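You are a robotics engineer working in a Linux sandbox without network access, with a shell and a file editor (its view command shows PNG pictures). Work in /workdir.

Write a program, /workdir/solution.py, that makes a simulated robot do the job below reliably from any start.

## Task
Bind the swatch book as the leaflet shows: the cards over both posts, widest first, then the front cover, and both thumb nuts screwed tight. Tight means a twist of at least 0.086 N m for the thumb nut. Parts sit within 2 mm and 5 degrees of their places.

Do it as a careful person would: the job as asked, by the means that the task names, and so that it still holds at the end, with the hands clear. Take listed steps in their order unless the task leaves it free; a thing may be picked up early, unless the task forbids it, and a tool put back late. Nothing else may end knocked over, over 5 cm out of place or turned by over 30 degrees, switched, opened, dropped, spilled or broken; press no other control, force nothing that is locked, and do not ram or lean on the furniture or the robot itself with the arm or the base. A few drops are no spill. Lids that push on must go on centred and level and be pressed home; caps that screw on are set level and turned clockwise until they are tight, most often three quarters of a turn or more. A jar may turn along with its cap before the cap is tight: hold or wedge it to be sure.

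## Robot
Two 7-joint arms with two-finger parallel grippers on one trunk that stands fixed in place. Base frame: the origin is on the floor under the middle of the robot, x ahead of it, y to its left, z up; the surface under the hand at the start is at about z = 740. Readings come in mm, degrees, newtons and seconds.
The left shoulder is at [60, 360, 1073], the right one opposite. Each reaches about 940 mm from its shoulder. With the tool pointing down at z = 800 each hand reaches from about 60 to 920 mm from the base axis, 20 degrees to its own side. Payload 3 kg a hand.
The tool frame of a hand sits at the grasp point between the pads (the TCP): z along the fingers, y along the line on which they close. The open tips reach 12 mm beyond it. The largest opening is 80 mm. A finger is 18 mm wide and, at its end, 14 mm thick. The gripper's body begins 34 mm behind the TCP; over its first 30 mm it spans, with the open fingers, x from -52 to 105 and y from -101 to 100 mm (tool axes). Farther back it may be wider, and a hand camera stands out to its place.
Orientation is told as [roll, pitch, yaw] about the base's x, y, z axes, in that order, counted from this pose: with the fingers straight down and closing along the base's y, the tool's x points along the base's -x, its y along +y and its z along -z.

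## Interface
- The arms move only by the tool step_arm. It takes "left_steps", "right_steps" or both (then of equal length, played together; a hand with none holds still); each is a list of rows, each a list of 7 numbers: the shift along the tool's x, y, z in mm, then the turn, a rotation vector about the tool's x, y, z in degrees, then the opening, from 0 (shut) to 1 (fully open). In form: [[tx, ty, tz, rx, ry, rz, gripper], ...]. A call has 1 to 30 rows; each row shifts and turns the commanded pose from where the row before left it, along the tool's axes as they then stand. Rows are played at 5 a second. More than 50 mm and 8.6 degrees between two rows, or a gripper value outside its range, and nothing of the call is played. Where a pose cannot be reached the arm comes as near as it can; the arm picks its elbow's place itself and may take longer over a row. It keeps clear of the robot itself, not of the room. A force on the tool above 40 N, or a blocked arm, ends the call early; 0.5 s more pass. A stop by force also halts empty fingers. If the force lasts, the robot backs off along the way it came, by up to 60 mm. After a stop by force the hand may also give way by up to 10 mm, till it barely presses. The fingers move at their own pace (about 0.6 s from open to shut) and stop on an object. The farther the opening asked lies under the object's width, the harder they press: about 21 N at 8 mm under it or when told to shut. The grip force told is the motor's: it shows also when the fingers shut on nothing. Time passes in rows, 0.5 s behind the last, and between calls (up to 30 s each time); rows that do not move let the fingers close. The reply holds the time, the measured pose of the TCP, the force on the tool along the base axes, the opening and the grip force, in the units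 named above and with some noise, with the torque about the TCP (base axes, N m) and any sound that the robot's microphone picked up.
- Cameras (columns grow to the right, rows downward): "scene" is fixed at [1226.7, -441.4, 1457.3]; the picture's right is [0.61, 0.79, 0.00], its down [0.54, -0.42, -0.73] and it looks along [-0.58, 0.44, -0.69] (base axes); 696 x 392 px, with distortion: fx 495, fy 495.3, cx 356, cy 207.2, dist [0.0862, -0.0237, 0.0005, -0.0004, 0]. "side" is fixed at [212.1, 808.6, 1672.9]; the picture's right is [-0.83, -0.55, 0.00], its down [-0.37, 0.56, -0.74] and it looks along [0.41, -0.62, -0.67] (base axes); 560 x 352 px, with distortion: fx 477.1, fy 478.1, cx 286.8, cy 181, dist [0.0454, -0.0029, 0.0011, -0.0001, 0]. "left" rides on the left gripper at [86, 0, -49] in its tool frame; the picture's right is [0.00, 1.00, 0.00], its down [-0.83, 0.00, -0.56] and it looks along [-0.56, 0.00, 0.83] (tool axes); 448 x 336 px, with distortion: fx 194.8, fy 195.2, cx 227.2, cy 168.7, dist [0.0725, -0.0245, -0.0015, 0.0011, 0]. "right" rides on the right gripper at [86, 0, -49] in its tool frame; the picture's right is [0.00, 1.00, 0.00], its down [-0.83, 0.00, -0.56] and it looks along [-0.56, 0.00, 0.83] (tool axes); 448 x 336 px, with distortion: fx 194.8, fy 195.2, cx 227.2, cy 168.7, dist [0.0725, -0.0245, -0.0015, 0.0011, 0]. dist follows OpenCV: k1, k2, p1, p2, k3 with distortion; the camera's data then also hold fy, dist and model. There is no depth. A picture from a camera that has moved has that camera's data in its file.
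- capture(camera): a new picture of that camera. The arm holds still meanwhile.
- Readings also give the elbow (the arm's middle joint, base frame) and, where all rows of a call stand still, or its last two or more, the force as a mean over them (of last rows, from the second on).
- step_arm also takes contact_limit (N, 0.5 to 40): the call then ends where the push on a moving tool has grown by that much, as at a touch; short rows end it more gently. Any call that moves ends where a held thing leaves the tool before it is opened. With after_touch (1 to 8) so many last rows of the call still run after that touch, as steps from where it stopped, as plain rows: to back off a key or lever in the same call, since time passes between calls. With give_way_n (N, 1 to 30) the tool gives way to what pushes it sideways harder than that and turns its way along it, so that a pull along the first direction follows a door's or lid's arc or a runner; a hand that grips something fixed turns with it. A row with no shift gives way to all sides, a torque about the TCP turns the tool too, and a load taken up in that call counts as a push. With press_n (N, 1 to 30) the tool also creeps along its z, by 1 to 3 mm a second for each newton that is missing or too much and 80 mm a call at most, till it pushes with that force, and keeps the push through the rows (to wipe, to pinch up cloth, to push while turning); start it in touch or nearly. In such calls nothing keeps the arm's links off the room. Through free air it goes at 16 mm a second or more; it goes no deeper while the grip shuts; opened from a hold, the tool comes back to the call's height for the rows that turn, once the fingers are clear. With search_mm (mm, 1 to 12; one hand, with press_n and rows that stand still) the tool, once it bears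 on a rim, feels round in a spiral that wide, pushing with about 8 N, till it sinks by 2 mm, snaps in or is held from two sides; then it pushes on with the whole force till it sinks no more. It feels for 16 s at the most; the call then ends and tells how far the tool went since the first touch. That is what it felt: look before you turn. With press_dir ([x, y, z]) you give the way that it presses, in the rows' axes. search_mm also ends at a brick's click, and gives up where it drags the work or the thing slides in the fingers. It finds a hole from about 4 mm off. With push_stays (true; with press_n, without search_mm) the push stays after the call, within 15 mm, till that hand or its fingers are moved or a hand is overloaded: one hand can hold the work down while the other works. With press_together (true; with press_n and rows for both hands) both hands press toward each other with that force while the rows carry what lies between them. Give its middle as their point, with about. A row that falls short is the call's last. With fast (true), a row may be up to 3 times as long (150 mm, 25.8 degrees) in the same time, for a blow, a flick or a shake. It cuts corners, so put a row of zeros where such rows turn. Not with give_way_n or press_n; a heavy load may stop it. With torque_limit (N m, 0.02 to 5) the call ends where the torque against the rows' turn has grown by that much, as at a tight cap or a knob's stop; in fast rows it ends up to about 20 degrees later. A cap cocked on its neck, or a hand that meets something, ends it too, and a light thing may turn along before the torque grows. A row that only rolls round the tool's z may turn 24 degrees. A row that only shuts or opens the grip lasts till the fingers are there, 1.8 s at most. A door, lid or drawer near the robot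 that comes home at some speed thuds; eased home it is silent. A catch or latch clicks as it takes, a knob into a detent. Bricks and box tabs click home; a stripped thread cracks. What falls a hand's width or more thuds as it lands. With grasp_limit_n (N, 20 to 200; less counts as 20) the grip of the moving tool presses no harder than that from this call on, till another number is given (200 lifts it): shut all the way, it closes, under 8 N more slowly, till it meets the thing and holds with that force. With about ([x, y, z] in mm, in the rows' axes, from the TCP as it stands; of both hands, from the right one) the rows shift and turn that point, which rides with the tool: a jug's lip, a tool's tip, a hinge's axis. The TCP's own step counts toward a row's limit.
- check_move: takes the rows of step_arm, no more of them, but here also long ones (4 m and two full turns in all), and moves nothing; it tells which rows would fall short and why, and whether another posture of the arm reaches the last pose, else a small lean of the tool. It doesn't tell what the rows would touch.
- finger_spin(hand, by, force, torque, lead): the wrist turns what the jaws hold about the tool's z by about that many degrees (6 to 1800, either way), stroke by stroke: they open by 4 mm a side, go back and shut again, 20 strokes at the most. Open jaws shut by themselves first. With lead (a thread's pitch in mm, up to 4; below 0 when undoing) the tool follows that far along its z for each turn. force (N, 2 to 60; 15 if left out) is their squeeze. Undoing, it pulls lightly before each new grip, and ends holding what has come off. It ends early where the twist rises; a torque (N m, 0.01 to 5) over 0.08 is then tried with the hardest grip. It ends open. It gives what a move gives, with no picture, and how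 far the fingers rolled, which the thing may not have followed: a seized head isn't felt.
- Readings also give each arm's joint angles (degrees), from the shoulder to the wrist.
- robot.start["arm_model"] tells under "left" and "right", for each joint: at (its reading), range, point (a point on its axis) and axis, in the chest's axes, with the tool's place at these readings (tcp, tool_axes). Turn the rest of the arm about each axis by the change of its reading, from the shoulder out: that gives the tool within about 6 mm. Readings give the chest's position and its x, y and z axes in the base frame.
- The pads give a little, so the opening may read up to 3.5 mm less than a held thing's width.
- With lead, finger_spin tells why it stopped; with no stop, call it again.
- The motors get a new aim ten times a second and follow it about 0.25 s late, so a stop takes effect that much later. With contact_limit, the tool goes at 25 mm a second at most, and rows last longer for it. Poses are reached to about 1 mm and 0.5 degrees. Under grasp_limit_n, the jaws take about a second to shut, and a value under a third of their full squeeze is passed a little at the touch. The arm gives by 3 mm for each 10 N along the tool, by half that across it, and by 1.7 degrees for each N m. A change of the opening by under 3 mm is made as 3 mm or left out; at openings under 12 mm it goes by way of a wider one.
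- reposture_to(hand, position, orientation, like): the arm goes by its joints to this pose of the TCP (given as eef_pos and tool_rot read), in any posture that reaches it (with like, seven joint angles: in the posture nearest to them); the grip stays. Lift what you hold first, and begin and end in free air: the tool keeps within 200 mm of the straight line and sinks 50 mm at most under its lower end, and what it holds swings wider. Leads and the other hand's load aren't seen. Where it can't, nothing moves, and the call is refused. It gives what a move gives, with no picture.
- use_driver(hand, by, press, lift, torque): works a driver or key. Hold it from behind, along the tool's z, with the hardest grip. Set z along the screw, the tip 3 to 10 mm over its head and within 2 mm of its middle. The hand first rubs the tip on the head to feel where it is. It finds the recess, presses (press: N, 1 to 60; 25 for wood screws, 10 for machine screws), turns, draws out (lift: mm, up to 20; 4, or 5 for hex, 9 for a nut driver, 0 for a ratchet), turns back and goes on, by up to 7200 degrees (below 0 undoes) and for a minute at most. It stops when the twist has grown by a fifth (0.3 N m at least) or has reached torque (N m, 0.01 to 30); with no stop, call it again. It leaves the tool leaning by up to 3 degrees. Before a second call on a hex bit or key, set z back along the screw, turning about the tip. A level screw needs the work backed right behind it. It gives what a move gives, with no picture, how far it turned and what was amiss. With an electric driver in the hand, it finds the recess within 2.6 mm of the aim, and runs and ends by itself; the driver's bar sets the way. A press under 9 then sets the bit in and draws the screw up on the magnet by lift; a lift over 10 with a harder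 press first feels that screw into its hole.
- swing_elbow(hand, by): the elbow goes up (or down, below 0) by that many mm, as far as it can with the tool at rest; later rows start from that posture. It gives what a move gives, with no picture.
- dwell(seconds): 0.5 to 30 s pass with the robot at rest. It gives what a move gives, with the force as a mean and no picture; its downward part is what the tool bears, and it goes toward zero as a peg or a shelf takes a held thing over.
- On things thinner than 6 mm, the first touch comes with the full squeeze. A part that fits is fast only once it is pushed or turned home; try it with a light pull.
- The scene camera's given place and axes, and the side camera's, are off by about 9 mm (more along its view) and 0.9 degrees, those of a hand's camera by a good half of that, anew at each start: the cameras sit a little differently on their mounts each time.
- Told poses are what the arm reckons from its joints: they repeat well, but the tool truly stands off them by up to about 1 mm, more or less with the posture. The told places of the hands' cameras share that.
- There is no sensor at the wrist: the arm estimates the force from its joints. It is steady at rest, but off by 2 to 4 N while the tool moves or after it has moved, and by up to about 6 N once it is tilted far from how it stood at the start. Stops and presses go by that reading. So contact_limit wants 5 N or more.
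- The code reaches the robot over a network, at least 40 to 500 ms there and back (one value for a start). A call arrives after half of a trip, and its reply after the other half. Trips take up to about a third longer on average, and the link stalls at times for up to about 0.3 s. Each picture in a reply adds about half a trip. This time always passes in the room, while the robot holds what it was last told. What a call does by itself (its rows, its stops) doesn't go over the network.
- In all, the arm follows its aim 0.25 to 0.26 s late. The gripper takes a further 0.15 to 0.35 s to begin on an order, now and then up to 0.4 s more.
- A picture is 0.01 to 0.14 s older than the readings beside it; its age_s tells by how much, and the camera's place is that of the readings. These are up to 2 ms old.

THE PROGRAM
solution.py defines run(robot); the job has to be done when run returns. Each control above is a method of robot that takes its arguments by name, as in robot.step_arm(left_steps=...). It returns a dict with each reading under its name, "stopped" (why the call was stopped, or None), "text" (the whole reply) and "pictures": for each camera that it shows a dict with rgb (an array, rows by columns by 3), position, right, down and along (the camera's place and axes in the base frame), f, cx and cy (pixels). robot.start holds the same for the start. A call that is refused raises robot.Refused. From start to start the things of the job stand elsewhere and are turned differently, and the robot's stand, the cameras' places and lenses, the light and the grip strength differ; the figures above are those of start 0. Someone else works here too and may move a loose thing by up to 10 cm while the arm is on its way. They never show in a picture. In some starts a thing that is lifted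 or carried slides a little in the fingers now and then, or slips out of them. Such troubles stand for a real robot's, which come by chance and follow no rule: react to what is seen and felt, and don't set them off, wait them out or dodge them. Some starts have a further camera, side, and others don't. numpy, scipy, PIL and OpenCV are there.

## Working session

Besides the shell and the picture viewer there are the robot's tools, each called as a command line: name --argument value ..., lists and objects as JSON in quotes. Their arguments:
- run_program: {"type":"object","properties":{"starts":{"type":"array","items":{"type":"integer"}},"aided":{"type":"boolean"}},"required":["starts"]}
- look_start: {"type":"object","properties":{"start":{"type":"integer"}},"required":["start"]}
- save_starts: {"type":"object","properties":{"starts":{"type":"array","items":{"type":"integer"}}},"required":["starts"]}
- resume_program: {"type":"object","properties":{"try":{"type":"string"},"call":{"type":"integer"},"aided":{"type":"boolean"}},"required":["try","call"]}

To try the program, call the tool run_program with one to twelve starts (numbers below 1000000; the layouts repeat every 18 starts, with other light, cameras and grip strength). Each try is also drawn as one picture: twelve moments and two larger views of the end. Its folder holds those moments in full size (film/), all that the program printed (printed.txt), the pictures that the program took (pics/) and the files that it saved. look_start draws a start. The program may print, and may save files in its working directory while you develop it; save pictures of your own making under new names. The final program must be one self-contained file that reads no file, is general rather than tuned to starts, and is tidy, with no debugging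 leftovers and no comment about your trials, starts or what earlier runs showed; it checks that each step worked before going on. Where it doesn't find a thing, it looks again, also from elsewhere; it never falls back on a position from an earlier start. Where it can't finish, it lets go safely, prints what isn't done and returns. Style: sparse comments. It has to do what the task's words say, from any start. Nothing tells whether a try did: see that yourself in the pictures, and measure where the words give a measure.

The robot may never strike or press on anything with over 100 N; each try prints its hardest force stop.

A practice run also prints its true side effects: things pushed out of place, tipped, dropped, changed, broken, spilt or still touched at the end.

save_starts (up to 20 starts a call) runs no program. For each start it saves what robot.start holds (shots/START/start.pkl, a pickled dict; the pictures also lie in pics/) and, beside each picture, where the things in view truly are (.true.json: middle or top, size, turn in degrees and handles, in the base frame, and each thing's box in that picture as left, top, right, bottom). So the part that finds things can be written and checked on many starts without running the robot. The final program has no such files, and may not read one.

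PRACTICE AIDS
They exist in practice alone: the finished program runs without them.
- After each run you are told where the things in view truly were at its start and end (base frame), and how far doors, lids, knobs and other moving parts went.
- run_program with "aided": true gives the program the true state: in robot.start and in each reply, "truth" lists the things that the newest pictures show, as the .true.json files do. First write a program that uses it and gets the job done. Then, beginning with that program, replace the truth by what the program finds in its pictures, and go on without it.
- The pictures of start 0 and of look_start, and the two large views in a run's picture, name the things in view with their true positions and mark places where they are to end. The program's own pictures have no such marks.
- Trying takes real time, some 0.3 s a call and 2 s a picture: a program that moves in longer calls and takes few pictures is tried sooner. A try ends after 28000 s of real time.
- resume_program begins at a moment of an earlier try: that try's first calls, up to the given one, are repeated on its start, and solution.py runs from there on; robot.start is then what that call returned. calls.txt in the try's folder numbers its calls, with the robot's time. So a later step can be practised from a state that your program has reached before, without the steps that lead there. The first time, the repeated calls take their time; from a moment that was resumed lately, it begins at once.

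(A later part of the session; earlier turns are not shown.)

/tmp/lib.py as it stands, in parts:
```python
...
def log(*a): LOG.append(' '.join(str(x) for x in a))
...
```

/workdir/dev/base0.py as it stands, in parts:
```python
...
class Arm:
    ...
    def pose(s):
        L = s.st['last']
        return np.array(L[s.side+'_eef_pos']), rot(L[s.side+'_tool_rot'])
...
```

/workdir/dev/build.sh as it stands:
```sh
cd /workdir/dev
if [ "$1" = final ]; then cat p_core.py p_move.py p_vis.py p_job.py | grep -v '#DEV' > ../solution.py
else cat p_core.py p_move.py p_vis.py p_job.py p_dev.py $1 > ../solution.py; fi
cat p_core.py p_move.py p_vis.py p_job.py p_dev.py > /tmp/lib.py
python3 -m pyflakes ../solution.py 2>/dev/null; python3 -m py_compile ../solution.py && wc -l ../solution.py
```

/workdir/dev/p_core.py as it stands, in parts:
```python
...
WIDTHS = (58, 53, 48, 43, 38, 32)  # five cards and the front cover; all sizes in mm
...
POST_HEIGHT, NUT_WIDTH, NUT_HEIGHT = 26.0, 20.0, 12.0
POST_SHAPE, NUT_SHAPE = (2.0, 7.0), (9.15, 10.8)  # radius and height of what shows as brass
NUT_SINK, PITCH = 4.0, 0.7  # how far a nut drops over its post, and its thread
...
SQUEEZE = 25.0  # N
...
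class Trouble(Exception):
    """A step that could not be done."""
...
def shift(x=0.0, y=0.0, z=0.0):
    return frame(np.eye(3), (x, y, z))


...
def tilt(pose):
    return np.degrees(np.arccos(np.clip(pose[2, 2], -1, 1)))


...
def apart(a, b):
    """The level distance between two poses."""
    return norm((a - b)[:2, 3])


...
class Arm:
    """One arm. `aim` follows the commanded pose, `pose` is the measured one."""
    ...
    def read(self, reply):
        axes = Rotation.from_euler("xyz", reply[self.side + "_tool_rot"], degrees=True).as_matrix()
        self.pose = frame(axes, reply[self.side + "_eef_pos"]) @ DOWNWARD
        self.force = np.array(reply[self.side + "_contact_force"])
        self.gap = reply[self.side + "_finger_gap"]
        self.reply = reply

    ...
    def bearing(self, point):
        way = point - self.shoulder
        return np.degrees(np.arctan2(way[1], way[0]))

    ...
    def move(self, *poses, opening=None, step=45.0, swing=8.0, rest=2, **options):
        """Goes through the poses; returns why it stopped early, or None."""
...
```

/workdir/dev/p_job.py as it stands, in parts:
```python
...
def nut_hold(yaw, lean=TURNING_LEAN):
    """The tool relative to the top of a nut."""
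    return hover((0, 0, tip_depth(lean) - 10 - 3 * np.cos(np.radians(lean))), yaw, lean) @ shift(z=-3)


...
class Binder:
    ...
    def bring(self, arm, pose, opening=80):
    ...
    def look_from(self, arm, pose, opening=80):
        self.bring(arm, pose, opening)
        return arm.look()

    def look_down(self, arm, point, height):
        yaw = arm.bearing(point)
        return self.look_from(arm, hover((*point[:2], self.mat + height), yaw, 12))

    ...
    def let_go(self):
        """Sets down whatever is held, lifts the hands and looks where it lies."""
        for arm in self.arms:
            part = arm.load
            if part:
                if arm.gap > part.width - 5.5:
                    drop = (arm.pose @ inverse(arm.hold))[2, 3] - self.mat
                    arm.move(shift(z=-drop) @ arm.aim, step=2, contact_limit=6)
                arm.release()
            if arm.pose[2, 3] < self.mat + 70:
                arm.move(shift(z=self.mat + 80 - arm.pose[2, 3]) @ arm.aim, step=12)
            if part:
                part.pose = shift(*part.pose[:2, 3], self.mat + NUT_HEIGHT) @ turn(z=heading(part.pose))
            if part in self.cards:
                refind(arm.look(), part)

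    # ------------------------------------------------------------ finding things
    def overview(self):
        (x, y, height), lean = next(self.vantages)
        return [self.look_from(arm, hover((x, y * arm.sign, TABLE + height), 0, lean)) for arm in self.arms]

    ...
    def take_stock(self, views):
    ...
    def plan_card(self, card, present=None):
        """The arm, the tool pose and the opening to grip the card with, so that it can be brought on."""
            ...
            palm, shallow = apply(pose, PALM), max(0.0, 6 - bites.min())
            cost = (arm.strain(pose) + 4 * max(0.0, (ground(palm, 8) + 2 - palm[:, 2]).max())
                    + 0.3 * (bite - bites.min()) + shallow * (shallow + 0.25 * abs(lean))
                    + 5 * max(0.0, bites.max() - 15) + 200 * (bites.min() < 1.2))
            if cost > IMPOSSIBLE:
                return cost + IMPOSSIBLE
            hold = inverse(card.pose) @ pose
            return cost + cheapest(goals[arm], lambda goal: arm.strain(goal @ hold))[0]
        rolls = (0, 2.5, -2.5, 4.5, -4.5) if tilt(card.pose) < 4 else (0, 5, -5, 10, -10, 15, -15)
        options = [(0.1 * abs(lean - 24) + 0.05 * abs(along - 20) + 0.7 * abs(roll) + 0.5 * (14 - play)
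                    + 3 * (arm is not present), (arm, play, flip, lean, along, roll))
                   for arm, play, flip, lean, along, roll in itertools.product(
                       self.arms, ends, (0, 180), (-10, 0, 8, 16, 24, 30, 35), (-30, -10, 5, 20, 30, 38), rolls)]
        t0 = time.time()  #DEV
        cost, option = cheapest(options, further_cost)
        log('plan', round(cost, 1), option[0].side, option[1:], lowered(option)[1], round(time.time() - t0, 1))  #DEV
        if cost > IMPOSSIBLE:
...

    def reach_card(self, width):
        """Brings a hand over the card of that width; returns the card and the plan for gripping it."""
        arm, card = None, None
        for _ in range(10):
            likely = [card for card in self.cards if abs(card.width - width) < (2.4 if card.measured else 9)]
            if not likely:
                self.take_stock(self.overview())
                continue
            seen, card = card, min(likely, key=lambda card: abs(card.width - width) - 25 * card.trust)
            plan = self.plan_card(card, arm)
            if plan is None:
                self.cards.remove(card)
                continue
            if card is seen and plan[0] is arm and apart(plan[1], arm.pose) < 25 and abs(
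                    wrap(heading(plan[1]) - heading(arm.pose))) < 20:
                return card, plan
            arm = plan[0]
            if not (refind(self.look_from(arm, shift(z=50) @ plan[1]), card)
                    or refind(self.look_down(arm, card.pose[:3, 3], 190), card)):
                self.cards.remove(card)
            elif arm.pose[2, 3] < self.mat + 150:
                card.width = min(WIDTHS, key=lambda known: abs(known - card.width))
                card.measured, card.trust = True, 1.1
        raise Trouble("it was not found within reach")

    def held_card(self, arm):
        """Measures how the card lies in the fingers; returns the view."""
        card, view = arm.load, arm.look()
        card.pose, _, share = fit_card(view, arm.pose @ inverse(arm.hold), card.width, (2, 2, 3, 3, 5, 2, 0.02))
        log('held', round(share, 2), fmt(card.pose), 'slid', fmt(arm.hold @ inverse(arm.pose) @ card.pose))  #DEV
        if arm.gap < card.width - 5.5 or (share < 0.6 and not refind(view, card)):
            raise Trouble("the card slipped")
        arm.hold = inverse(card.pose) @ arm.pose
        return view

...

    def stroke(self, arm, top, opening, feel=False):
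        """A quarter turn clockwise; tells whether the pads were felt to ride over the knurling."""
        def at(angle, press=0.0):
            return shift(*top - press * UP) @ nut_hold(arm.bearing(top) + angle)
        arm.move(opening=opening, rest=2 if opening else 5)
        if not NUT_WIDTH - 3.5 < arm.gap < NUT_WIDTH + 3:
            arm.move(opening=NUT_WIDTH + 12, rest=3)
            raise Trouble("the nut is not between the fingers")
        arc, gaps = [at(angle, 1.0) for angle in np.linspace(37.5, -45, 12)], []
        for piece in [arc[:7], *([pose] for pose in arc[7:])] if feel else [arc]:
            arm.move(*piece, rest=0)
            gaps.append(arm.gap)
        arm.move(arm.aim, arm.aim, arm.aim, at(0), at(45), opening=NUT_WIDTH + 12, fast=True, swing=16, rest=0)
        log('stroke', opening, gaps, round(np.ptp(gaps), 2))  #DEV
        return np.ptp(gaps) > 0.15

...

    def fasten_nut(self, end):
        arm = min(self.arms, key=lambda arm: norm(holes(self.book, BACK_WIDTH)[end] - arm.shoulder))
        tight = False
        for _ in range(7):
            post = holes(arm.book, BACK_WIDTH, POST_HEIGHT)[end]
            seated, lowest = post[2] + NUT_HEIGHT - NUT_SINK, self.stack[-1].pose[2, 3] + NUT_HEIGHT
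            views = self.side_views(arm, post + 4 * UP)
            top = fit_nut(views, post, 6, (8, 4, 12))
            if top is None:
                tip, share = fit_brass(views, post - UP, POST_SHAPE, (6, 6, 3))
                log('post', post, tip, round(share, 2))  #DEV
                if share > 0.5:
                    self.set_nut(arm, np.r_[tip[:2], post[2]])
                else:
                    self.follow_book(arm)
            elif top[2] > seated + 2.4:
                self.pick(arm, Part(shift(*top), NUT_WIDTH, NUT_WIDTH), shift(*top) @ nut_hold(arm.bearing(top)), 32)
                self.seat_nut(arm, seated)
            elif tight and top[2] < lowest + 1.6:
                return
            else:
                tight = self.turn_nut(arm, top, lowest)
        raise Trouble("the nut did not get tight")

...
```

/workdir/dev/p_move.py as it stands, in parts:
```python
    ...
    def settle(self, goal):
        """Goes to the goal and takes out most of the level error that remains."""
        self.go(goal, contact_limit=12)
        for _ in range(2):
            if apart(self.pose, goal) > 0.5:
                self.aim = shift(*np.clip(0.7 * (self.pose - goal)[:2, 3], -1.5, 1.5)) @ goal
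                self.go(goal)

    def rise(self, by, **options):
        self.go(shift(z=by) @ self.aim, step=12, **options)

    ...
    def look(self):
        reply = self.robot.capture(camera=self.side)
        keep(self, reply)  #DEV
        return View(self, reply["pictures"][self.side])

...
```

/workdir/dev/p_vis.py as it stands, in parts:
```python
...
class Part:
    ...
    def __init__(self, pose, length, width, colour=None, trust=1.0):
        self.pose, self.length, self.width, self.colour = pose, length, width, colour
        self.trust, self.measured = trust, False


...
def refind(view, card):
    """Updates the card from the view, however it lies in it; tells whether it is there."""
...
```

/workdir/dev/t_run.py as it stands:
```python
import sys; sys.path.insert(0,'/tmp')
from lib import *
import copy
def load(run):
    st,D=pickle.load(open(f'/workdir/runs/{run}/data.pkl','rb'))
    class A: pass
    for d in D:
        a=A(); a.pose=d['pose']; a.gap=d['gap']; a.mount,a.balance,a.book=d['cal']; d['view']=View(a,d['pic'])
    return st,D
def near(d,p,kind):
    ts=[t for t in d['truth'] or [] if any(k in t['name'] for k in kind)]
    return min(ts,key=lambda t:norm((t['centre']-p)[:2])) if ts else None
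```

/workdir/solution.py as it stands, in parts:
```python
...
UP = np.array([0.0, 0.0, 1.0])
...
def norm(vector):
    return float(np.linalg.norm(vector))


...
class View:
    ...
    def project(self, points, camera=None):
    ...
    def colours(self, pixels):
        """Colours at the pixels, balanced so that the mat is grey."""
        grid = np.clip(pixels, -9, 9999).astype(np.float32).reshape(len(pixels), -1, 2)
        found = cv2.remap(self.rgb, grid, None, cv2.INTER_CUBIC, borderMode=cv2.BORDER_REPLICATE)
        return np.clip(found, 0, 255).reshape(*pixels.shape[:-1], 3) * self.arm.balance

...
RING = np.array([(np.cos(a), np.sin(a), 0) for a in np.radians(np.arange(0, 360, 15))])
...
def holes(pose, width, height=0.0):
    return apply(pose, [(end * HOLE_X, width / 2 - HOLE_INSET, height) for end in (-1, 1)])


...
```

View /workdir/runs/012_start0/film.png

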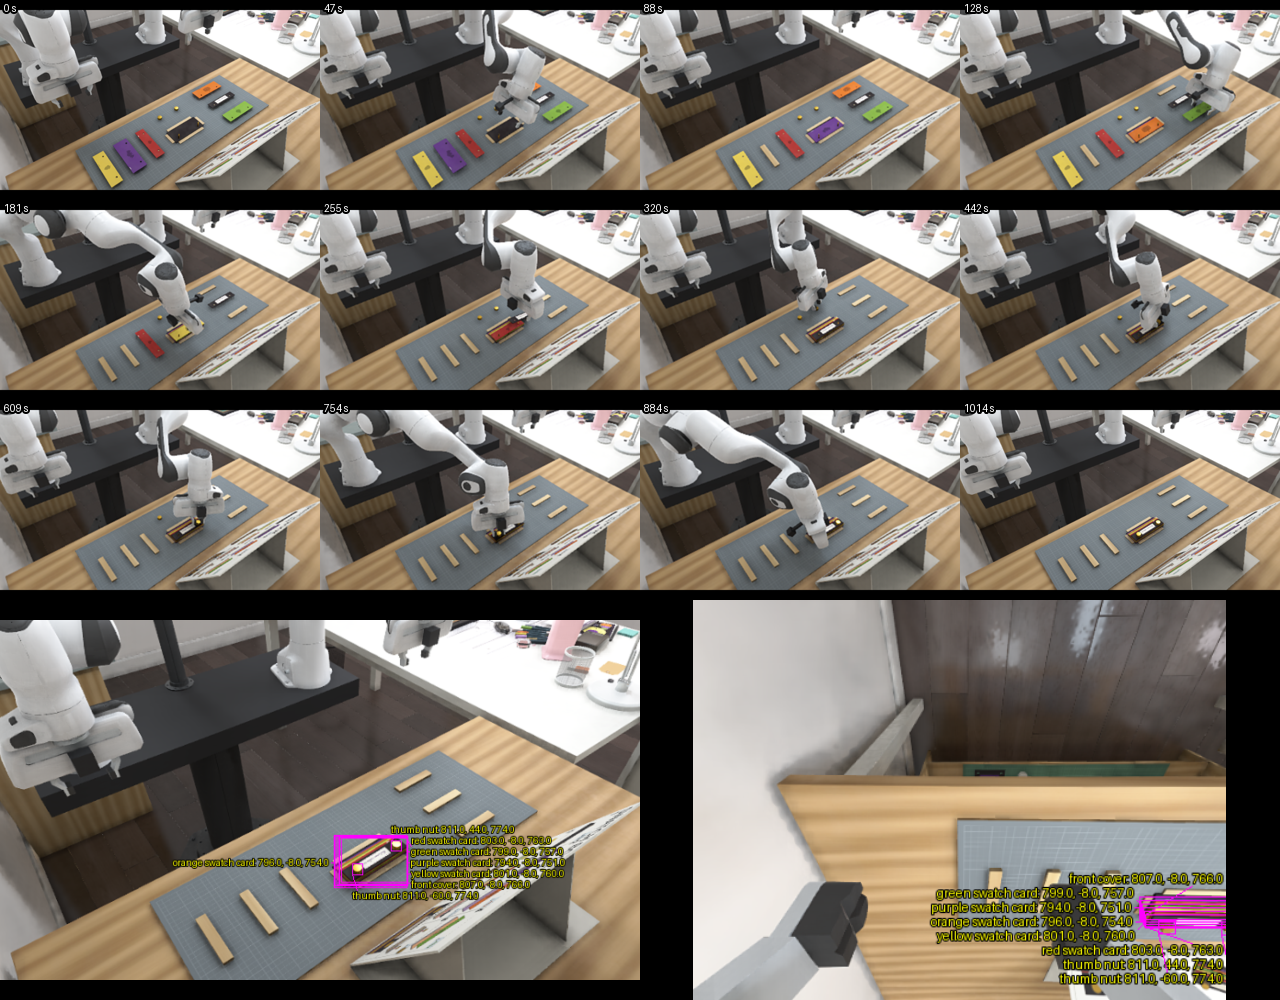

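```bash
cd /workdir/runs/; cp ../solution.py ../dev/sol_v1.py; for r in 012_start0 012_start3; do for k in 1 2; do awk -v k=$k '/== fasten/{n++} n==k' $r/log.txt | grep -B3 -m3 '^stroke' | grep -v '^stroke' | cut -c6-130; echo; done; done; cd ..; python3 - <<'E'
import sys; sys.path.insert(0,'/workdir/dev')
from t_run import *
ims=[]
for r in ('012_start0','012_start3'):
    st,D=load(r); ids=[i for i,d in enumerate(D) if d['tag']=='side_views']
    for i in ids[:2]+ids[10:12]:
        v=D[i]['view']; p=min(holes(v.arm.book,64,25),key=lambda p:norm(p-v.tool[:3,3]))
        c=v.project(p-[0,0,3]); x,y=np.meshgrid(np.arange(-14,14,1/7),np.arange(-14,14,1/7))
        im=np.clip(v.colours(np.stack([x,y],-1)+c),0,255).astype(np.uint8)
        for q in v.project(np.vstack([p+2*RING,p+2*RING-7*UP])): cv2.circle(im,tuple(((q-c+14)*7).round().astype(int).tolist()),0,(255,0,255),-1)
        ims.append(im[...,::-1])
cv2.imwrite('/tmp/m.png',np.hstack(ims))
E
```

```text
l 353.1 [809.2, 46.9, 788.3] [-0.1, -15.9, 22.5] e [-0.1 -0.3  0.5] F [-1.3, 1.1, 1.0] g 19.5 8.5
l 356.2 [810.0, 47.6, 787.9] [-0.3, -16.2, -67.6] e [ 0.2 -0.7  1.1] F [1.2, -1.1, 0.9] g 19.2 7.0
l 359.4 [808.8, 46.5, 787.5] [0.0, -15.8, 22.5] e [-0.5 -0.7 -0.3] F [-0.4, -0.4, -0.5] g 32.2 0.1
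l 360.9 [809.1, 46.3, 788.0] [-0.1, -15.9, 22.4] e [-0.2 -0.9  0.2] F [-0.4, -0.2, -0.9] g 19.2 8.0
l 364.0 [810.0, 47.8, 787.8] [0.0, -16.0, -67.6] e [ 0.2 -0.5  1.2] F [0.8, -0.5, 3.4] g 19.2 8.8
l 366.7 [808.9, 46.4, 788.5] [-0.2, -16.1, 22.7] e [-0.4 -0.8  0.9] F [-0.9, 0.8, -1.5] g 32.2 0.0
l 368.2 [808.7, 46.1, 788.1] [-0.1, -16.1, 22.4] e [-0.6 -1.1  0.5] F [-0.6, 0.9, -0.8] g 19.2 8.6
l 371.4 [809.7, 47.7, 787.9] [-0.1, -16.2, -67.8] e [-0.1 -0.6  1.5] F [-1.6, -1.3, 3.3] g 19.2 8.3
l 374.4 [808.8, 46.4, 787.8] [-0.4, -15.7, 22.7] e [-0.5 -0.8  0.4] F [-0.5, -0.2, 0.5] g 32.2 0.0

r 705.1 [808.9, -59.9, 786.9] [-0.4, -15.9, 67.0] e [-0.1 -0.3 -0.8] F [-0.7, -2.5, 3.4] g 19.6 7.9
r 708.2 [808.6, -58.4, 786.6] [-0.1, -16.3, -23.0] e [ 0.   0.1 -0.1] F [-0.8, -2.5, 6.2] g 19.6 8.5
r 710.9 [809.2, -60.0, 787.7] [-0.3, -15.9, 67.3] e [ 0.2 -0.4 -0. ] F [-0.6, -1.9, 3.6] g 31.6 0.0
r 712.2 [809.1, -59.8, 787.0] [-0.3, -15.8, 67.3] e [ 0.1 -0.2 -0.7] F [-2.3, -1.7, 4.3] g 19.6 8.3
r 715.3 [808.5, -58.4, 786.8] [-0.4, -16.2, -23.3] e [-0.1  0.1  0.3] F [0.2, -1.5, 5.6] g 19.6 7.9
r 718.2 [808.6, -59.6, 787.2] [-0.5, -15.9, 67.4] e [-0.4 -0.  -0.3] F [-1.6, -1.6, 3.9] g 31.6 0.0
r 719.8 [808.8, -59.6, 786.8] [-0.4, -15.9, 67.1] e [-0.2 -0.  -0.7] F [0.2, -1.5, 3.2] g 19.6 8.6
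r 722.9 [808.8, -58.2, 786.5] [-0.1, -16.4, -23.2] e [0.2 0.3 0.1] F [-1.4, -2.2, 4.8] g 19.7 8.4
r 725.8 [809.3, -60.5, 786.5] [-0.4, -15.9, 67.5] e [ 0.3 -0.9 -0.9] F [-1.0, -3.0, 2.7] g 31.6 0.0

l 323.4 [758.9, 47.4, 787.3] [-0.1, -16.2, 21.2] e [-0.5 -0.2 -0.1] F [1.9, 1.5, 0.5] g 19.2 18.8
l 326.5 [759.8, 48.1, 786.9] [0.0, -16.0, -69.2] e [-0.1 -0.6  0.5] F [1.0, 2.0, 4.8] g 19.0 19.1
l 329.4 [759.0, 47.3, 787.5] [0.3, -15.9, 20.9] e [-0.4 -0.3  0.1] F [0.2, 1.2, -0.3] g 32.2 0.2
l 331.1 [758.9, 47.1, 787.7] [0.2, -15.9, 20.8] e [-0.5 -0.5  0.3] F [0.8, -0.4, 0.0] g 19.0 18.5
l 334.3 [759.8, 48.5, 787.0] [0.0, -16.2, -69.3] e [-0.1 -0.2  0.7] F [2.3, 0.0, 1.7] g 19.0 19.0
l 337.2 [759.1, 47.0, 788.0] [-0.1, -15.7, 21.1] e [-0.3 -0.6  0.7] F [0.5, 0.5, 0.0] g 32.2 0.0
l 338.8 [759.1, 46.9, 787.8] [0.0, -15.8, 20.8] e [-0.3 -0.7  0.5] F [0.9, 1.2, 1.6] g 19.0 19.2
l 341.9 [759.7, 48.3, 787.2] [0.1, -16.0, -69.2] e [-0.2 -0.4  1.1] F [2.7, -0.6, 3.7] g 19.0 18.5
l 344.9 [759.2, 47.2, 788.0] [0.0, -15.7, 21.2] e [-0.2 -0.4  0.9] F [2.9, -0.9, 0.6] g 32.0 0.0

r 718.7 [759.5, -58.6, 787.8] [-0.1, -16.1, 68.0] e [0.2 0.  0.4] F [-0.1, -1.5, 3.3] g 19.0 19.4
r 721.9 [759.2, -57.9, 787.5] [0.2, -16.2, -21.9] e [ 0.4 -0.3  1.1] F [-0.8, 0.4, 2.5] g 19.0 19.1
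r 725.5 [759.7, -58.8, 787.2] [-0.1, -16.3, 68.1] e [ 0.4 -0.2 -0.2] F [0.1, -1.3, 0.3] g 32.0 0.1
r 727.3 [759.6, -57.7, 787.5] [-0.1, -15.8, 68.1] e [0.3 0.9 0.1] F [1.3, 0.4, -0.5] g 19.0 18.6
r 730.5 [759.7, -58.3, 787.3] [0.1, -16.2, -21.9] e [ 0.9 -0.7  1. ] F [4.0, -0.1, 1.9] g 19.0 18.3
r 733.4 [759.1, -58.0, 788.1] [-0.2, -15.9, 68.4] e [-0.2  0.6  0.8] F [-1.5, -0.4, -0.9] g 32.0 0.1
r 735.3 [759.3, -58.4, 786.9] [-0.2, -15.9, 68.4] e [ 0.   0.2 -0.4] F [-1.6, -1.1, 0.1] g 19.0 19.5
r 738.5 [759.3, -58.3, 786.8] [0.0, -16.3, -22.0] e [ 0.5 -0.7  0.7] F [0.9, -2.5, 0.9] g 19.0 19.4
r 741.6 [759.6, -58.9, 787.0] [-0.2, -16.2, 68.5] e [ 0.3 -0.3 -0.1] F [-0.9, -0.1, -1.5] g 32.0 0.0
```

View /tmp/m.png

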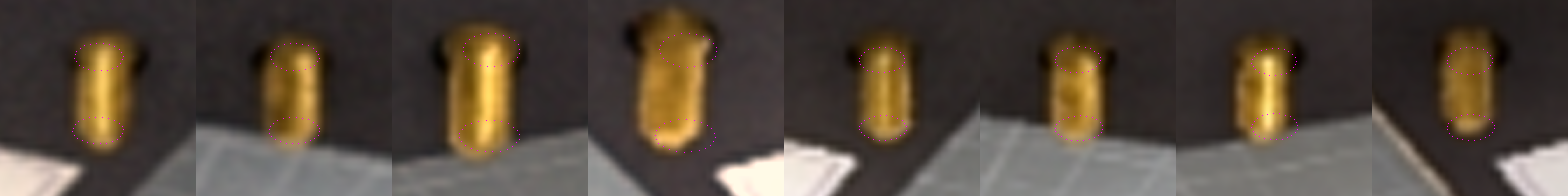

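```bash
cd /workdir/dev
python3 - <<'E'
p='/workdir/dev/p_core.py'; s=open(p).read()
s=s.replace("(2.0, 7.0), (9.15","(2.1, 8.7), (9.15")
open(p,'w').write(s)
p='/workdir/dev/p_job.py'; s=open(p).read()
s=s.replace('''            if part in self.cards:
                refind(arm.look(), part)
''','''                part.lost = True
''').replace('"""Sets down whatever is held, lifts the hands and looks where it lies."""','"""Sets down whatever is held and lifts the hands."""')
a=s.index("    def reach_card("); b=s.index("    def held_card(")
s=s[:a]+'''    def search(self, card):
        """Looks for the card from high over its last place, then from elsewhere."""
        arm = min(self.arms, key=lambda arm: norm(card.pose[:3, 3] - arm.shoulder))
        card.lost = False
        if not (refind(self.look_down(arm, card.pose[:3, 3], 150), card)
                or any(refind(view, card) for _ in range(2) for view in self.overview())):
            self.cards.remove(card)

    def reach_card(self, width):
        """Brings a hand over the card of that width; returns the card and the plan for gripping it."""
        arm, seen = None, None
        for _ in range(12):
            likely = [card for card in self.cards if abs(card.width - width) < (1 if card.measured else 9)]
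            card = min(likely, key=lambda card: abs(card.width - width) - 25 * card.trust, default=None)
            if card is None:
                self.take_stock(self.overview())
                continue
            if card.lost:
                self.search(card)
                continue
            plan = self.plan_card(card, arm)
            if plan is None:
                self.cards.remove(card)
                continue
            if card is seen and plan[0] is arm and apart(plan[1], arm.pose) < 45 and plan[1][:3, 1] @ arm.pose[:3, 1] > 0.9:
                return card, plan
            arm, seen = plan[0], None
            card.lost = not refind(self.look_from(arm, shift(z=50) @ plan[1]), card)
            if not card.lost:
                known = min(WIDTHS, key=lambda known: abs(known - card.width))
                card.width = known if abs(known - card.width) < 2.5 else card.width
                card.measured, card.trust, seen = True, 1.1, card
        raise Trouble("it was not found within reach")

'''+s[b:]
s=s.replace("if tilt(card.pose) < 4 else","if abs(card.pose[2, 1]) < 0.06 else")
s=s.replace("if share > 0.5:\n                    self.set_nut","if share > 0.38:\n                    self.set_nut")
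a=s.index("    def stroke("); b=s.index("    def fasten_nut(")
s=s[:a]+'''    def stroke(self, arm, top, firm, feel):
        """A quarter turn clockwise; tells whether the pads were felt to ride over the knurling."""
        def at(angle, press=0.0):
            return shift(*top - press * UP) @ nut_hold(arm.bearing(top) + angle)
        arm.move(opening=0 if firm else NUT_WIDTH - 4, rest=5 if firm else 2, grasp_limit_n=SQUEEZE)
        if not NUT_WIDTH - 3.5 < arm.gap < NUT_WIDTH + 3:
            arm.move(opening=NUT_WIDTH + 12, rest=3)
            raise Trouble("the nut is not between the fingers")
        arc, gaps, lag = [at(angle, 1.0) for angle in np.linspace(37.5, -45, 12)], [], arm.pose - arm.aim
        for piece in [arc[:7], *([pose] for pose in arc[7:])] if feel else [arc]:
            arm.move(*piece, rest=0)
            gaps.append(arm.gap)
        arm.aim = shift(*np.clip(0.2 * (lag + arm.pose - arm.aim)[:2, 3], -0.25, 0.25)) @ arm.aim
        arm.move(arm.aim, arm.aim, arm.aim, at(0), at(45), opening=NUT_WIDTH + 12, fast=True, swing=16, rest=0)
        log('stroke', firm, gaps, round(np.ptp(gaps), 2))  #DEV
        changes = np.diff(gaps)
        return np.ptp(gaps) > 0.15 and min(changes[changes > 0].sum(), -changes[changes < 0].sum()) > 0.15

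    def turn_nut(self, arm, top, lowest):
        """Turns the nut lightly till the pads slip on it, then firmly till they slip again; tells whether they did."""
        start = shift(*top) @ nut_hold(arm.bearing(top) + 45)
        self.bring(arm, shift(z=25) @ start, NUT_WIDTH + 12)
        arm.settle(start)
        slips = 0
        for count in range(18):
            now = np.r_[top[:2], max(lowest, top[2] - count * PITCH / 4)]
            slips = slips + 1 if self.stroke(arm, now, firm=slips > 0, feel=now[2] < lowest + 0.8) else 0
            if slips == 3:
                break
        arm.rise(25)
        return slips == 3

'''+s[b:]
s=s.replace('''            else:
                tight = self.turn_nut(arm, top, lowest)''','''            else:
                top[:2] += np.clip((post - top)[:2], -0.4, 0.4)
                tight = self.turn_nut(arm, top, lowest)''')
open(p,'w').write(s)
p='/workdir/dev/p_vis.py'; s=open(p).read()
s=s.replace("self.trust, self.measured = trust, False","self.trust, self.measured, self.lost = trust, False, False")
open(p,'w').write(s)
E
cat > p_fault.py <<'E'
_go = Arm.go; _drops = {}; _rng = np.random.default_rng(int(time.time()))
MAX_CARD, MAX_NUT = 1, 2
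def _faulty(self, *poses, **o):
    if self.load and len(poses) > 4:
        key = (self.load.width, _end[0])
        if _drops.get(key, 0) < (MAX_NUT if self.load.width == NUT_WIDTH else MAX_CARD):
            _drops[key] = _drops.get(key, 0) + 1
            path = [self.aim, *poses]
            rows = [r for a, b in zip(path, poses) for r in self.rows(a, b, 20, 4) if norm(r) > 1]
            n = int(_rng.integers(2, len(rows) + 1)); n = min(n, 30)
            rows = [[*map(float, r), (self.opening if i < n - 2 else self.load.width + 5) / 80] for i, r in enumerate(rows[:n])]
            self.read(self.robot.step_arm(**{self.side + '_steps': rows})); self.aim = self.pose
            self.move(shift(z=15) @ self.aim, opening=self.load.width + 5); self.move(opening=self.load.width - 8, rest=3)
            t = [t for t in self.robot.capture(camera=self.side).get('truth', []) if abs(t['size'][1] - self.load.width) < 1.5]
            t = sorted(t, key=lambda t: norm((t['centre'] - self.pose[:3, 3])[:2]))
            raise Trouble(f'INJECTED {[(x["centre"], x["yaw"], x["tilt"]) for x in t[:1]]}')
    return _go(self, *poses, **o)
Arm.go = _faulty
_end = [None]
class _Done(Exception): pass
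def _skip(self, *a): raise _Done
Binder.turn_nut = _skip
_fasten = Binder.fasten_nut
def fasten_nut(self, end):
    _end[0] = end
    try: _fasten(self, end)
    except _Done: pass
Binder.fasten_nut = fasten_nut
E
sh build.sh p_fault.py
```

```text
1171 ../solution.py
```

run_program --starts '[1,2,9]' --aided true

```text
start 1: the program ran to its end; ended at 1490 s after 735 calls; force stops 0; side effects: none; picture: runs/013_start1/film.png
truly, at the start (base frame, mm): purple swatch card middle [760.0, -155.0, 755.0], turned 0.0 degrees; orange swatch card middle [665.0, 345.0, 755.0], turned -90.0 degrees; green swatch card middle [855.0, 345.0, 755.0], turned -90.0 degrees; yellow swatch card middle [760.0, -245.0, 755.0], turned 0.0 degrees; red swatch card middle [760.0, -65.0, 755.0], turned 0.0 degrees; front cover middle [760.0, 345.0, 755.0], turned -90.0 degrees; thumb nut middle [667.0, 128.0, 752.0], turned 95.0 degrees; thumb nut middle [664.0, 49.0, 752.0], turned 69.0 degrees; swatch project board middle [760.0, 95.0, 747.0], turned -90.0 degrees; back cover middle [790.0, 95.0, 761.0], turned -90.0 degrees
truly, at the end (base frame, mm): purple swatch card middle [799.0, -25.0, 758.0], turned -89.0 degrees; orange swatch card middle [801.0, -25.0, 760.0], turned -89.0 degrees; green swatch card middle [804.0, -24.0, 763.0], turned -89.0 degrees; yellow swatch card middle [807.0, -24.0, 766.0], turned -89.0 degrees; red swatch card middle [809.0, -23.0, 769.0], turned -89.0 degrees; front cover middle [812.0, -23.0, 772.0], turned -88.0 degrees; thumb nut middle [814.0, 29.0, 781.0], turned 80.0 degrees; thumb nut middle [802.0, -75.0, 783.0], turned 70.0 degrees
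trouble bind_card (58,) INJECTED [([744.0, -72.0, 758.0], 47.0, 0)]
trouble bind_card (53,) INJECTED [([776.0, 131.0, 754.0], -90.0, 0)]
trouble bind_card (48,) INJECTED [([797.0, 122.0, 769.0], -87.0, 30)]
trouble bind_card (48,) the grasp failed
trouble bind_card (48,) the grasp failed
trouble bind_card (43,) INJECTED [([764.0, -215.0, 755.0], 104.0, 0)]
trouble bind_card (38,) INJECTED [([709.0, 50.0, 747.0], 108.0, 0)]
trouble bind_card (32,) INJECTED [([792.0, 205.0, 760.0], -90.0, 10)]
trouble fasten_nut (0,) INJECTED [([734.0, 135.0, 752.0], 95.0, 0)]
trouble fasten_nut (0,) INJECTED [([757.0, 139.0, 756.0], 95.0, 2)]
trouble fasten_nut (1,) INJECTED [([722.0, 45.0, 752.0], 69.0, 0)]
trouble fasten_nut (1,) INJECTED [([800.0, 42.0, 774.0], 69.0, 0)]
trouble fasten_nut (1,) no loose nut was found within reach
trouble fasten_nut (1,) no loose nut was found within reach
trouble fasten_nut (1,) the nut did not get tight
trouble fasten_nut (1,) the nut did not get tight
Not done: the second thumb nut (the nut did not get tight).

start 2: the program ran to its end; ended at 831 s after 427 calls; force stops 0; side effects: none; picture: runs/013_start2/film.png
truly, at the start (base frame, mm): purple swatch card middle [710.0, -355.0, 755.0], turned 0.0 degrees; orange swatch card middle [615.0, 145.0, 755.0], turned -90.0 degrees; green swatch card middle [805.0, 145.0, 755.0], turned -90.0 degrees; yellow swatch card middle [710.0, -445.0, 755.0], turned 0.0 degrees; red swatch card middle [710.0, -265.0, 755.0], turned 0.0 degrees; front cover middle [710.0, 145.0, 755.0], turned -90.0 degrees; thumb nut middle [625.0, -58.0, 752.0], turned -90.0 degrees; thumb nut middle [612.0, -128.0, 752.0], turned 70.0 degrees; swatch project board middle [710.0, -105.0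, 747.0], turned -90.0 degrees; back cover middle [740.0, -105.0, 761.0], turned -90.0 degrees
truly, at the end (base frame, mm): purple swatch card middle [743.0, -106.0, 751.0], turned -90.0 degrees; orange swatch card middle [747.0, -106.0, 754.0], turned -90.0 degrees; green swatch card middle [748.0, -105.0, 757.0], turned -91.0 degrees; yellow swatch card middle [751.0, -106.0, 760.0], turned -90.0 degrees; red swatch card middle [753.0, -106.0, 763.0], turned -90.0 degrees; front cover middle [756.0, -105.0, 766.0], turned -90.0 degrees; thumb nut middle [706.0, -56.0, 757.0], turned -88.0 degrees; thumb nut middle [697.0, -82.0, 756.0], turned 68.0 degrees; swatch project board middle [710.0, -105.0, 747.0], turned -90.0 degrees; back cover middle [740.0, -105.0, 761.0], turned -90.0 degrees
trouble bind_card (58,) INJECTED [([726.0, -161.0, 751.0], -73.0, 0)]
trouble bind_card (53,) INJECTED [([646.0, 87.0, 752.0], -90.0, 10)]
trouble bind_card (48,) INJECTED [([802.0, 133.0, 755.0], -90.0, 0)]
trouble bind_card (43,) INJECTED [([744.0, -124.0, 770.0], -88.0, 27)]
trouble bind_card (38,) INJECTED [([712.0, -251.0, 755.0], -6.0, 15)]
trouble bind_card (32,) INJECTED [([722.0, 89.0, 754.0], -90.0, 26)]
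trouble bind_card (32,) the grasp failed
trouble bind_card (32,) the grasp failed
trouble bind_card (32,) the grasp failed
trouble fasten_nut (0,) INJECTED [([706.0, -56.0, 757.0], -90.0, 11)]
trouble fasten_nut (0,) INJECTED [([697.0, -82.0, 756.0], 68.0, 0)]
trouble fasten_nut (0,) something is in the way of the fingers
trouble fasten_nut (0,) something is in the way of the fingers
trouble fasten_nut (0,) something is in the way of the fingers
trouble fasten_nut (0,) something is in the way of the fingers
Not done: the first thumb nut, the second thumb nut (something is in the way of the fingers).

start 9: the program ran to its end; ended at 396 s after 189 calls; force stops 0; side effects: none; picture: runs/013_start9/film.png
truly, at the start (base frame, mm): purple swatch card middle [760.0, -305.0, 755.0], turned 0.0 degrees; orange swatch card middle [665.0, 195.0, 755.0], turned -90.0 degrees; green swatch card middle [855.0, 195.0, 755.0], turned -90.0 degrees; yellow swatch card middle [760.0, -395.0, 755.0], turned 0.0 degrees; red swatch card middle [760.0, -215.0, 755.0], turned 0.0 degrees; front cover middle [760.0, 195.0, 755.0], turned -90.0 degrees; thumb nut middle [675.0, -8.0, 752.0], turned -90.0 degrees; thumb nut middle [678.0, -71.0, 752.0], turned 41.0 degrees; swatch project board middle [760.0, -55.0, 747.0], turned -90.0 degrees; back cover middle [790.0, -55.0, 761.0], turned -90.0 degrees
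truly, at the end (base frame, mm): purple swatch card middle [794.0, -54.0, 751.0], turned -90.0 degrees; orange swatch card middle [797.0, -54.0, 754.0], turned -90.0 degrees; green swatch card middle [795.0, -35.0, 769.0], turned -90.0 degrees; yellow swatch card middle [760.0, -395.0, 755.0], turned 0.0 degrees; red swatch card middle [762.0, -212.0, 755.0], turned 1.0 degrees; front cover middle [760.0, 195.0, 755.0], turned -90.0 degrees; thumb nut middle [675.0, -8.0, 752.0], turned -90.0 degrees; thumb nut middle [678.0, -71.0, 752.0], turned 41.0 degrees
trouble bind_card (58,) INJECTED [([772.0, -179.0, 756.0], -43.0, 5)]
trouble bind_card (53,) INJECTED [([693.0, 143.0, 752.0], -88.0, 10)]
trouble bind_card (53,) the right arm was stopped: stopped in row 8 (right hand): the held thing left the tool; the commanded pose is now the measured one
trouble bind_card (48,) INJECTED [([802.0, -35.0, 772.0], -90.0, 38)]
trouble bind_card (48,) the grasp failed
trouble bind_card (48,) something is in the way of the fingers
trouble bind_card (48,) the grasp failed
trouble bind_card (48,) the grasp failed
trouble bind_card (48,) the grasp failed
Not done: the 48 mm card, the 43 mm card, the 38 mm card, the front cover, the first thumb nut, the second thumb nut (the grasp failed).
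```

```bash
cd /workdir/runs/; f() { grep -v '^   \.' $1/log.txt | grep -v '^thre' | sed -n "/$2/,\$p" | cut -c1-120 | tr '\n' '|' | sed 's/|==/\n==/g; s/np.float64//g' | head -$3; echo; }; f 013_start9 'bind_card (48' 5 | tail -4; f 013_start2 'bind_card (32' 11 | tail -10; python3 - <<'E'
import sys; sys.path.insert(0,'/workdir/dev')
from t_run import *
for r in ('013_start9','013_start2'):
    st,D=load(r); print(r,len(D))
E
```

```text
== bind_card (48,)|# 34 look_down|refind 0.93 ('[798.4 -34.5 775.2 h-89.7 r18.8 p-0.4]', 48)|plan 4.5 right (14, 0, 35, 20, 0) [8.61 8.61] 0.0|# 35 reach_card|refind 0.86 ('[798.8 -34.4 772.5 h-89.7 r35.4 p-0.4]', 48)|plan 306.6 right (14, 180, 0, -10, 0) [-3.23 -3.23] 1.5|# 36 reach_card|refind 0.91 ('[798.4 -33.2 771.6 h-89.6 r35.1 p-0.0]', 48)|plan 310.1 right (7, 180, 0, -30, -5) [ 1.38 -2.8 ] 1.5|TROUBLE something is in the way of the fingers
== bind_card (48,)|plan 313.1 right (7, 180, 0, -30, -5) [ 1.38 -2.8 ] 1.5|# 37 reach_card|refind 0.95 ('[797.8 -33.5 772.1 h-89.6 r35.3 p-0.1]', 48)|plan 303.6 right (7, 180, 0, -30, -5) [ 1.75 -2.43] 1.5|TROUBLE the grasp failed
== bind_card (48,)|# 38 look_down|refind 0.93 ('[794.6 -33.9 774.3 h-90.0 r16.2 p-1.0]', 48)|plan 4.0 right (14, 0, 30, 20, 0) [9.5 9.5] 0.0|# 39 reach_card|refind 0.96 ('[795.4 -34.1 771.3 h-89.7 r31.8 p-0.5]', 48)|plan 259.4 right (14, 180, 0, -30, -5) [4.24 0.06] 1.5|# 40 reach_card|refind 0.94 ('[794.7 -32.7 770.4 h-89.6 r31.2 p-0.1]', 48)|plan 264.8 right (7, 180, 0, -30, -5) [ 4.07 -0.11] 1.5|TROUBLE the grasp failed

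== bind_card (32,)|# 54 look_down|refind 1.0 ('[723.4 88.3 755.2 h-90.2 r-27.3 p-0.1]', 32)|plan 290.7 left (7, 0, 0, -30, 15) [ 6.17 -2.11] 0.7|# 55 reach_card|refind 0.89 ('[723.4 87.5 755.1 h-90.1 r-27.1 p-0.2]', 32)|plan 288.4 left (7, 0, 0, -30, 15) [ 6.13 -2.15] 0.7|TROUBLE the grasp failed
== bind_card (32,)|# 56 look_down|refind 0.98 ('[726.0 88.7 753.7 h-90.7 r-23.7 p-1.1]', 32)|plan 291.1 left (7, 0, 0, 5, 15) [ 6.39 -1.89] 0.8|# 57 reach_card|refind 0.97 ('[725.5 88.4 754.5 h-90.3 r-24.1 p-0.2]', 32)|plan 275.6 left (7, 0, 0, -30, 15) [ 6.94 -1.34] 0.8|TROUBLE the grasp failed
== bind_card (32,)|# 58 look_down|refind 0.96 ('[728.8 87.9 753.6 h-91.3 r-20.9 p-0.3]', 32)|plan 277.9 left (7, 0, 0, 20, 15) [ 7.78 -0.51] 0.9|# 59 reach_card|refind 0.99 ('[728.5 88.1 754.2 h-91.2 r-21.0 p-0.0]', 32)|plan 268.8 left (7, 0, 0, 20, 15) [ 8.27 -0.01] 0.9|TROUBLE the grasp failed
== bind_card (32,)|# 60 look_down|refind 0.98 ('[731.2 87.7 752.9 h-90.9 r-18.7 p-1.0]', 32)|plan 269.2 left (14, 0, 0, 20, 15) [ 8.21 -0.08] 0.9|# 61 reach_card|refind 0.97 ('[730.4 87.7 753.4 h-90.5 r-18.5 p-0.2]', 32)|plan 261.3 left (14, 0, 0, 20, 15) [8.63 0.35] 0.9|# 62 held_card|held 0.95 [730.8 88.6 793.1 h-90.1 r-17.6 p-0.3] slid [-0.4 0.4 0.6 h0.4 r0.9 p-0.2]|# 63 held_card|held 0.93 [756.5 -104.6 793.6 h-89.8 r5.4 p-2.0] slid [0.0 -0.1 -0.0 h-0.1 r0.3 p-0.0]|# 64 look_down|refind 0.95 ('[753.8 -105.9 764.8 h-90.0 r-2.0 p-0.2]', 38)|# 65 look_down|refind 0.94 ('[754.5 -105.6 764.7 h-90.4 r-0.6 p-0.4]', 38)|book [741.5 -105.6 750.0 h-90.4 r0.0 p-0.0]|plan 4.5 left (14, 180, 30, 38, 0) [8. 8.] 0.0|# 66 reach_card|refind 0.99 ('[806.7 145.1 756.9 h-89.6 r-0.5 p-0.1]', 32)|plan 1.5 left (14, 180, 30, 38, 0) [8. 8.] 0.0|# 67 held_card|held 0.98 [805.7 145.3 792.5 h-89.7 r-0.0 p0.1] slid [-0.2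 -0.3 -0.4 h-0.1 r0.5 p0.1]|# 68 held_card|held 0.79 [757.6 -106.5 794.2 h-90.0 r-0.1 p0.5] slid [0.2 -0.1 0.2 h0.1 r-0.0 p0.4]|# 69 held_card|held 0.95 [757.9 -105.8 778.7 h-90.1 r0.1 p-0.2] slid [-0.1 0.1 0.0 h-0.0 r0.1 p-0.2]|# 70 held_card|held 0.8 [757.1 -105.7 793.5 h-90.6 r0.0 p-0.1] slid [0.1 -0.1 0.0 h0.1 r-0.0 p0.1]|# 71 held_card|held 0.95 [757.2 -105.6 778.5 h-90.6 r0.0 p-0.6] slid [-0.3 0.1 -0.1 h-0.1 r-0.0 p-0.4]|# 72 held_card|held 0.94 [757.8 -105.6 793.1 h-90.6 r0.1 p-0.1] slid [0.4 -0.1 -0.0 h0.0 r0.1 p0.5]|# 73 held_card|held 0.94 [758.8 -105.2 778.8 h-90.5 r-0.1 p0.3] slid [0.0 0.0 0.1 h0.0 r0.1 p0.1]|# 74 held_card|held 0.99 [758.5 -105.7 793.5 h-90.2 r0.0 p-0.1] slid [-0.1 0.0 -0.1 h-0.0 r-0.1 p-0.1]|# 75 held_card|held 0.87 [756.1 -104.6 772.9 h-90.3 r-0.1 p-0.2] slid [-0.1 0.0 -0.0 h-0.0 r-0.1 p-0.2]|# 76 bind_card|refind 0.86 ('[756.3 -104.8 767.5 h-90.1 r0.2 p-0.2]', 32)
== fasten_nut (0,)|# 77 side_views|# 78 side_views|nut [768.5  -50.65 776.23] 0.16|post [761.8  -55.18 776.  ] [759.75 -54.04 775.52] 0.58|plan nut 18.0 right [0.0 0.0 2.2 h23.6 r0.0 p-0.0]|# 79 look_down|# 80 side_views|# 81 side_views|nut [624.84 -59.45 758.2 ] 0.82|plan nut 18.0 right [0.0 0.0 2.2 h23.6 r0.0 p-0.0]|TROUBLE INJECTED [([706.0, -56.0, 757.0], -90.0, 11)]
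== fasten_nut (0,)|# 82 side_views|# 83 side_views|nut [768.29 -50.41 776.56] 0.16|post [761.8  -55.18 776.  ] [760.26 -53.94 775.69] 0.58|plan nut 138.2 left [-0.8 0.0 4.1 h-0.6 r0.0 p-16.0]|# 84 look_down|# 85 side_views|# 86 side_views|nut [ 612.29 -128.15  758.16] 0.86|plan nut 18.5 left [-0.8 0.0 4.1 h-0.6 r0.0 p-16.0]|TROUBLE INJECTED [([697.0, -82.0, 756.0], 68.0, 0)]
== fasten_nut (0,)|# 87 side_views|# 88 side_views|nut [768.28 -50.51 776.48] 0.16|post [761.8  -55.18 776.  ] [760.25 -53.87 775.57] 0.57|plan nut 107.7 left [-0.4 0.0 3.3 h-0.6 r0.0 p-8.0]|# 89 look_down|# 90 side_views|# 91 side_views|nut [696.84 -82.24 762.65] 0.59|plan nut 18.1 left [-0.8 0.2 4.1 h-15.6 r0.0 p-16.0]|TROUBLE something is in the way of the fingers
== fasten_nut (0,)|# 92 side_views|# 93 side_views|nut [768.16 -50.55 776.34] 0.18|post [761.8  -55.18 776.  ] [760.39 -53.8  775.28] 0.66|plan nut 18.1 left [-0.8 0.2 4.1 h-15.6 r0.0 p-16.0]|# 94 look_down|# 95 side_views|# 96 side_views|nut [696.92 -82.78 762.  ] 0.62|plan nut 18.1 left [-0.8 0.2 4.1 h-15.6 r0.0 p-16.0]|TROUBLE something is in the way of the fingers
== fasten_nut (0,)|# 97 side_views|# 98 side_views|nut [768.   -50.19 776.43] 0.16|post [761.8  -55.18 776.  ] [759.39 -53.64 775.73] 0.68|plan nut 18.1 left [-0.8 0.2 4.1 h-15.6 r0.0 p-16.0]|# 99 look_down|# 100 side_views|# 101 side_views|nut [697.   -82.59 762.3 ] 0.62|plan nut 18.1 left [-0.8 0.2 4.1 h-15.6 r0.0 p-16.0]|TROUBLE something is in the way of the fingers
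== fasten_nut (0,)|# 102 side_views|# 103 side_views|nut [768.21 -50.23 776.31] 0.17|post [761.8  -55.18 776.  ] [759.77 -53.48 775.45] 0.65|plan nut 18.1 left [-0.8 0.2 4.1 h-15.6 r0.0 p-16.0]|# 104 look_down|# 105 side_views|# 106 side_views|nut [696.82 -82.76 762.3 ] 0.56|plan nut 18.1 left [-0.8 0.2 4.1 h-15.6 r0.0 p-16.0]|TROUBLE something is in the way of the fingers|
013_start9 43
013_start2 107
```

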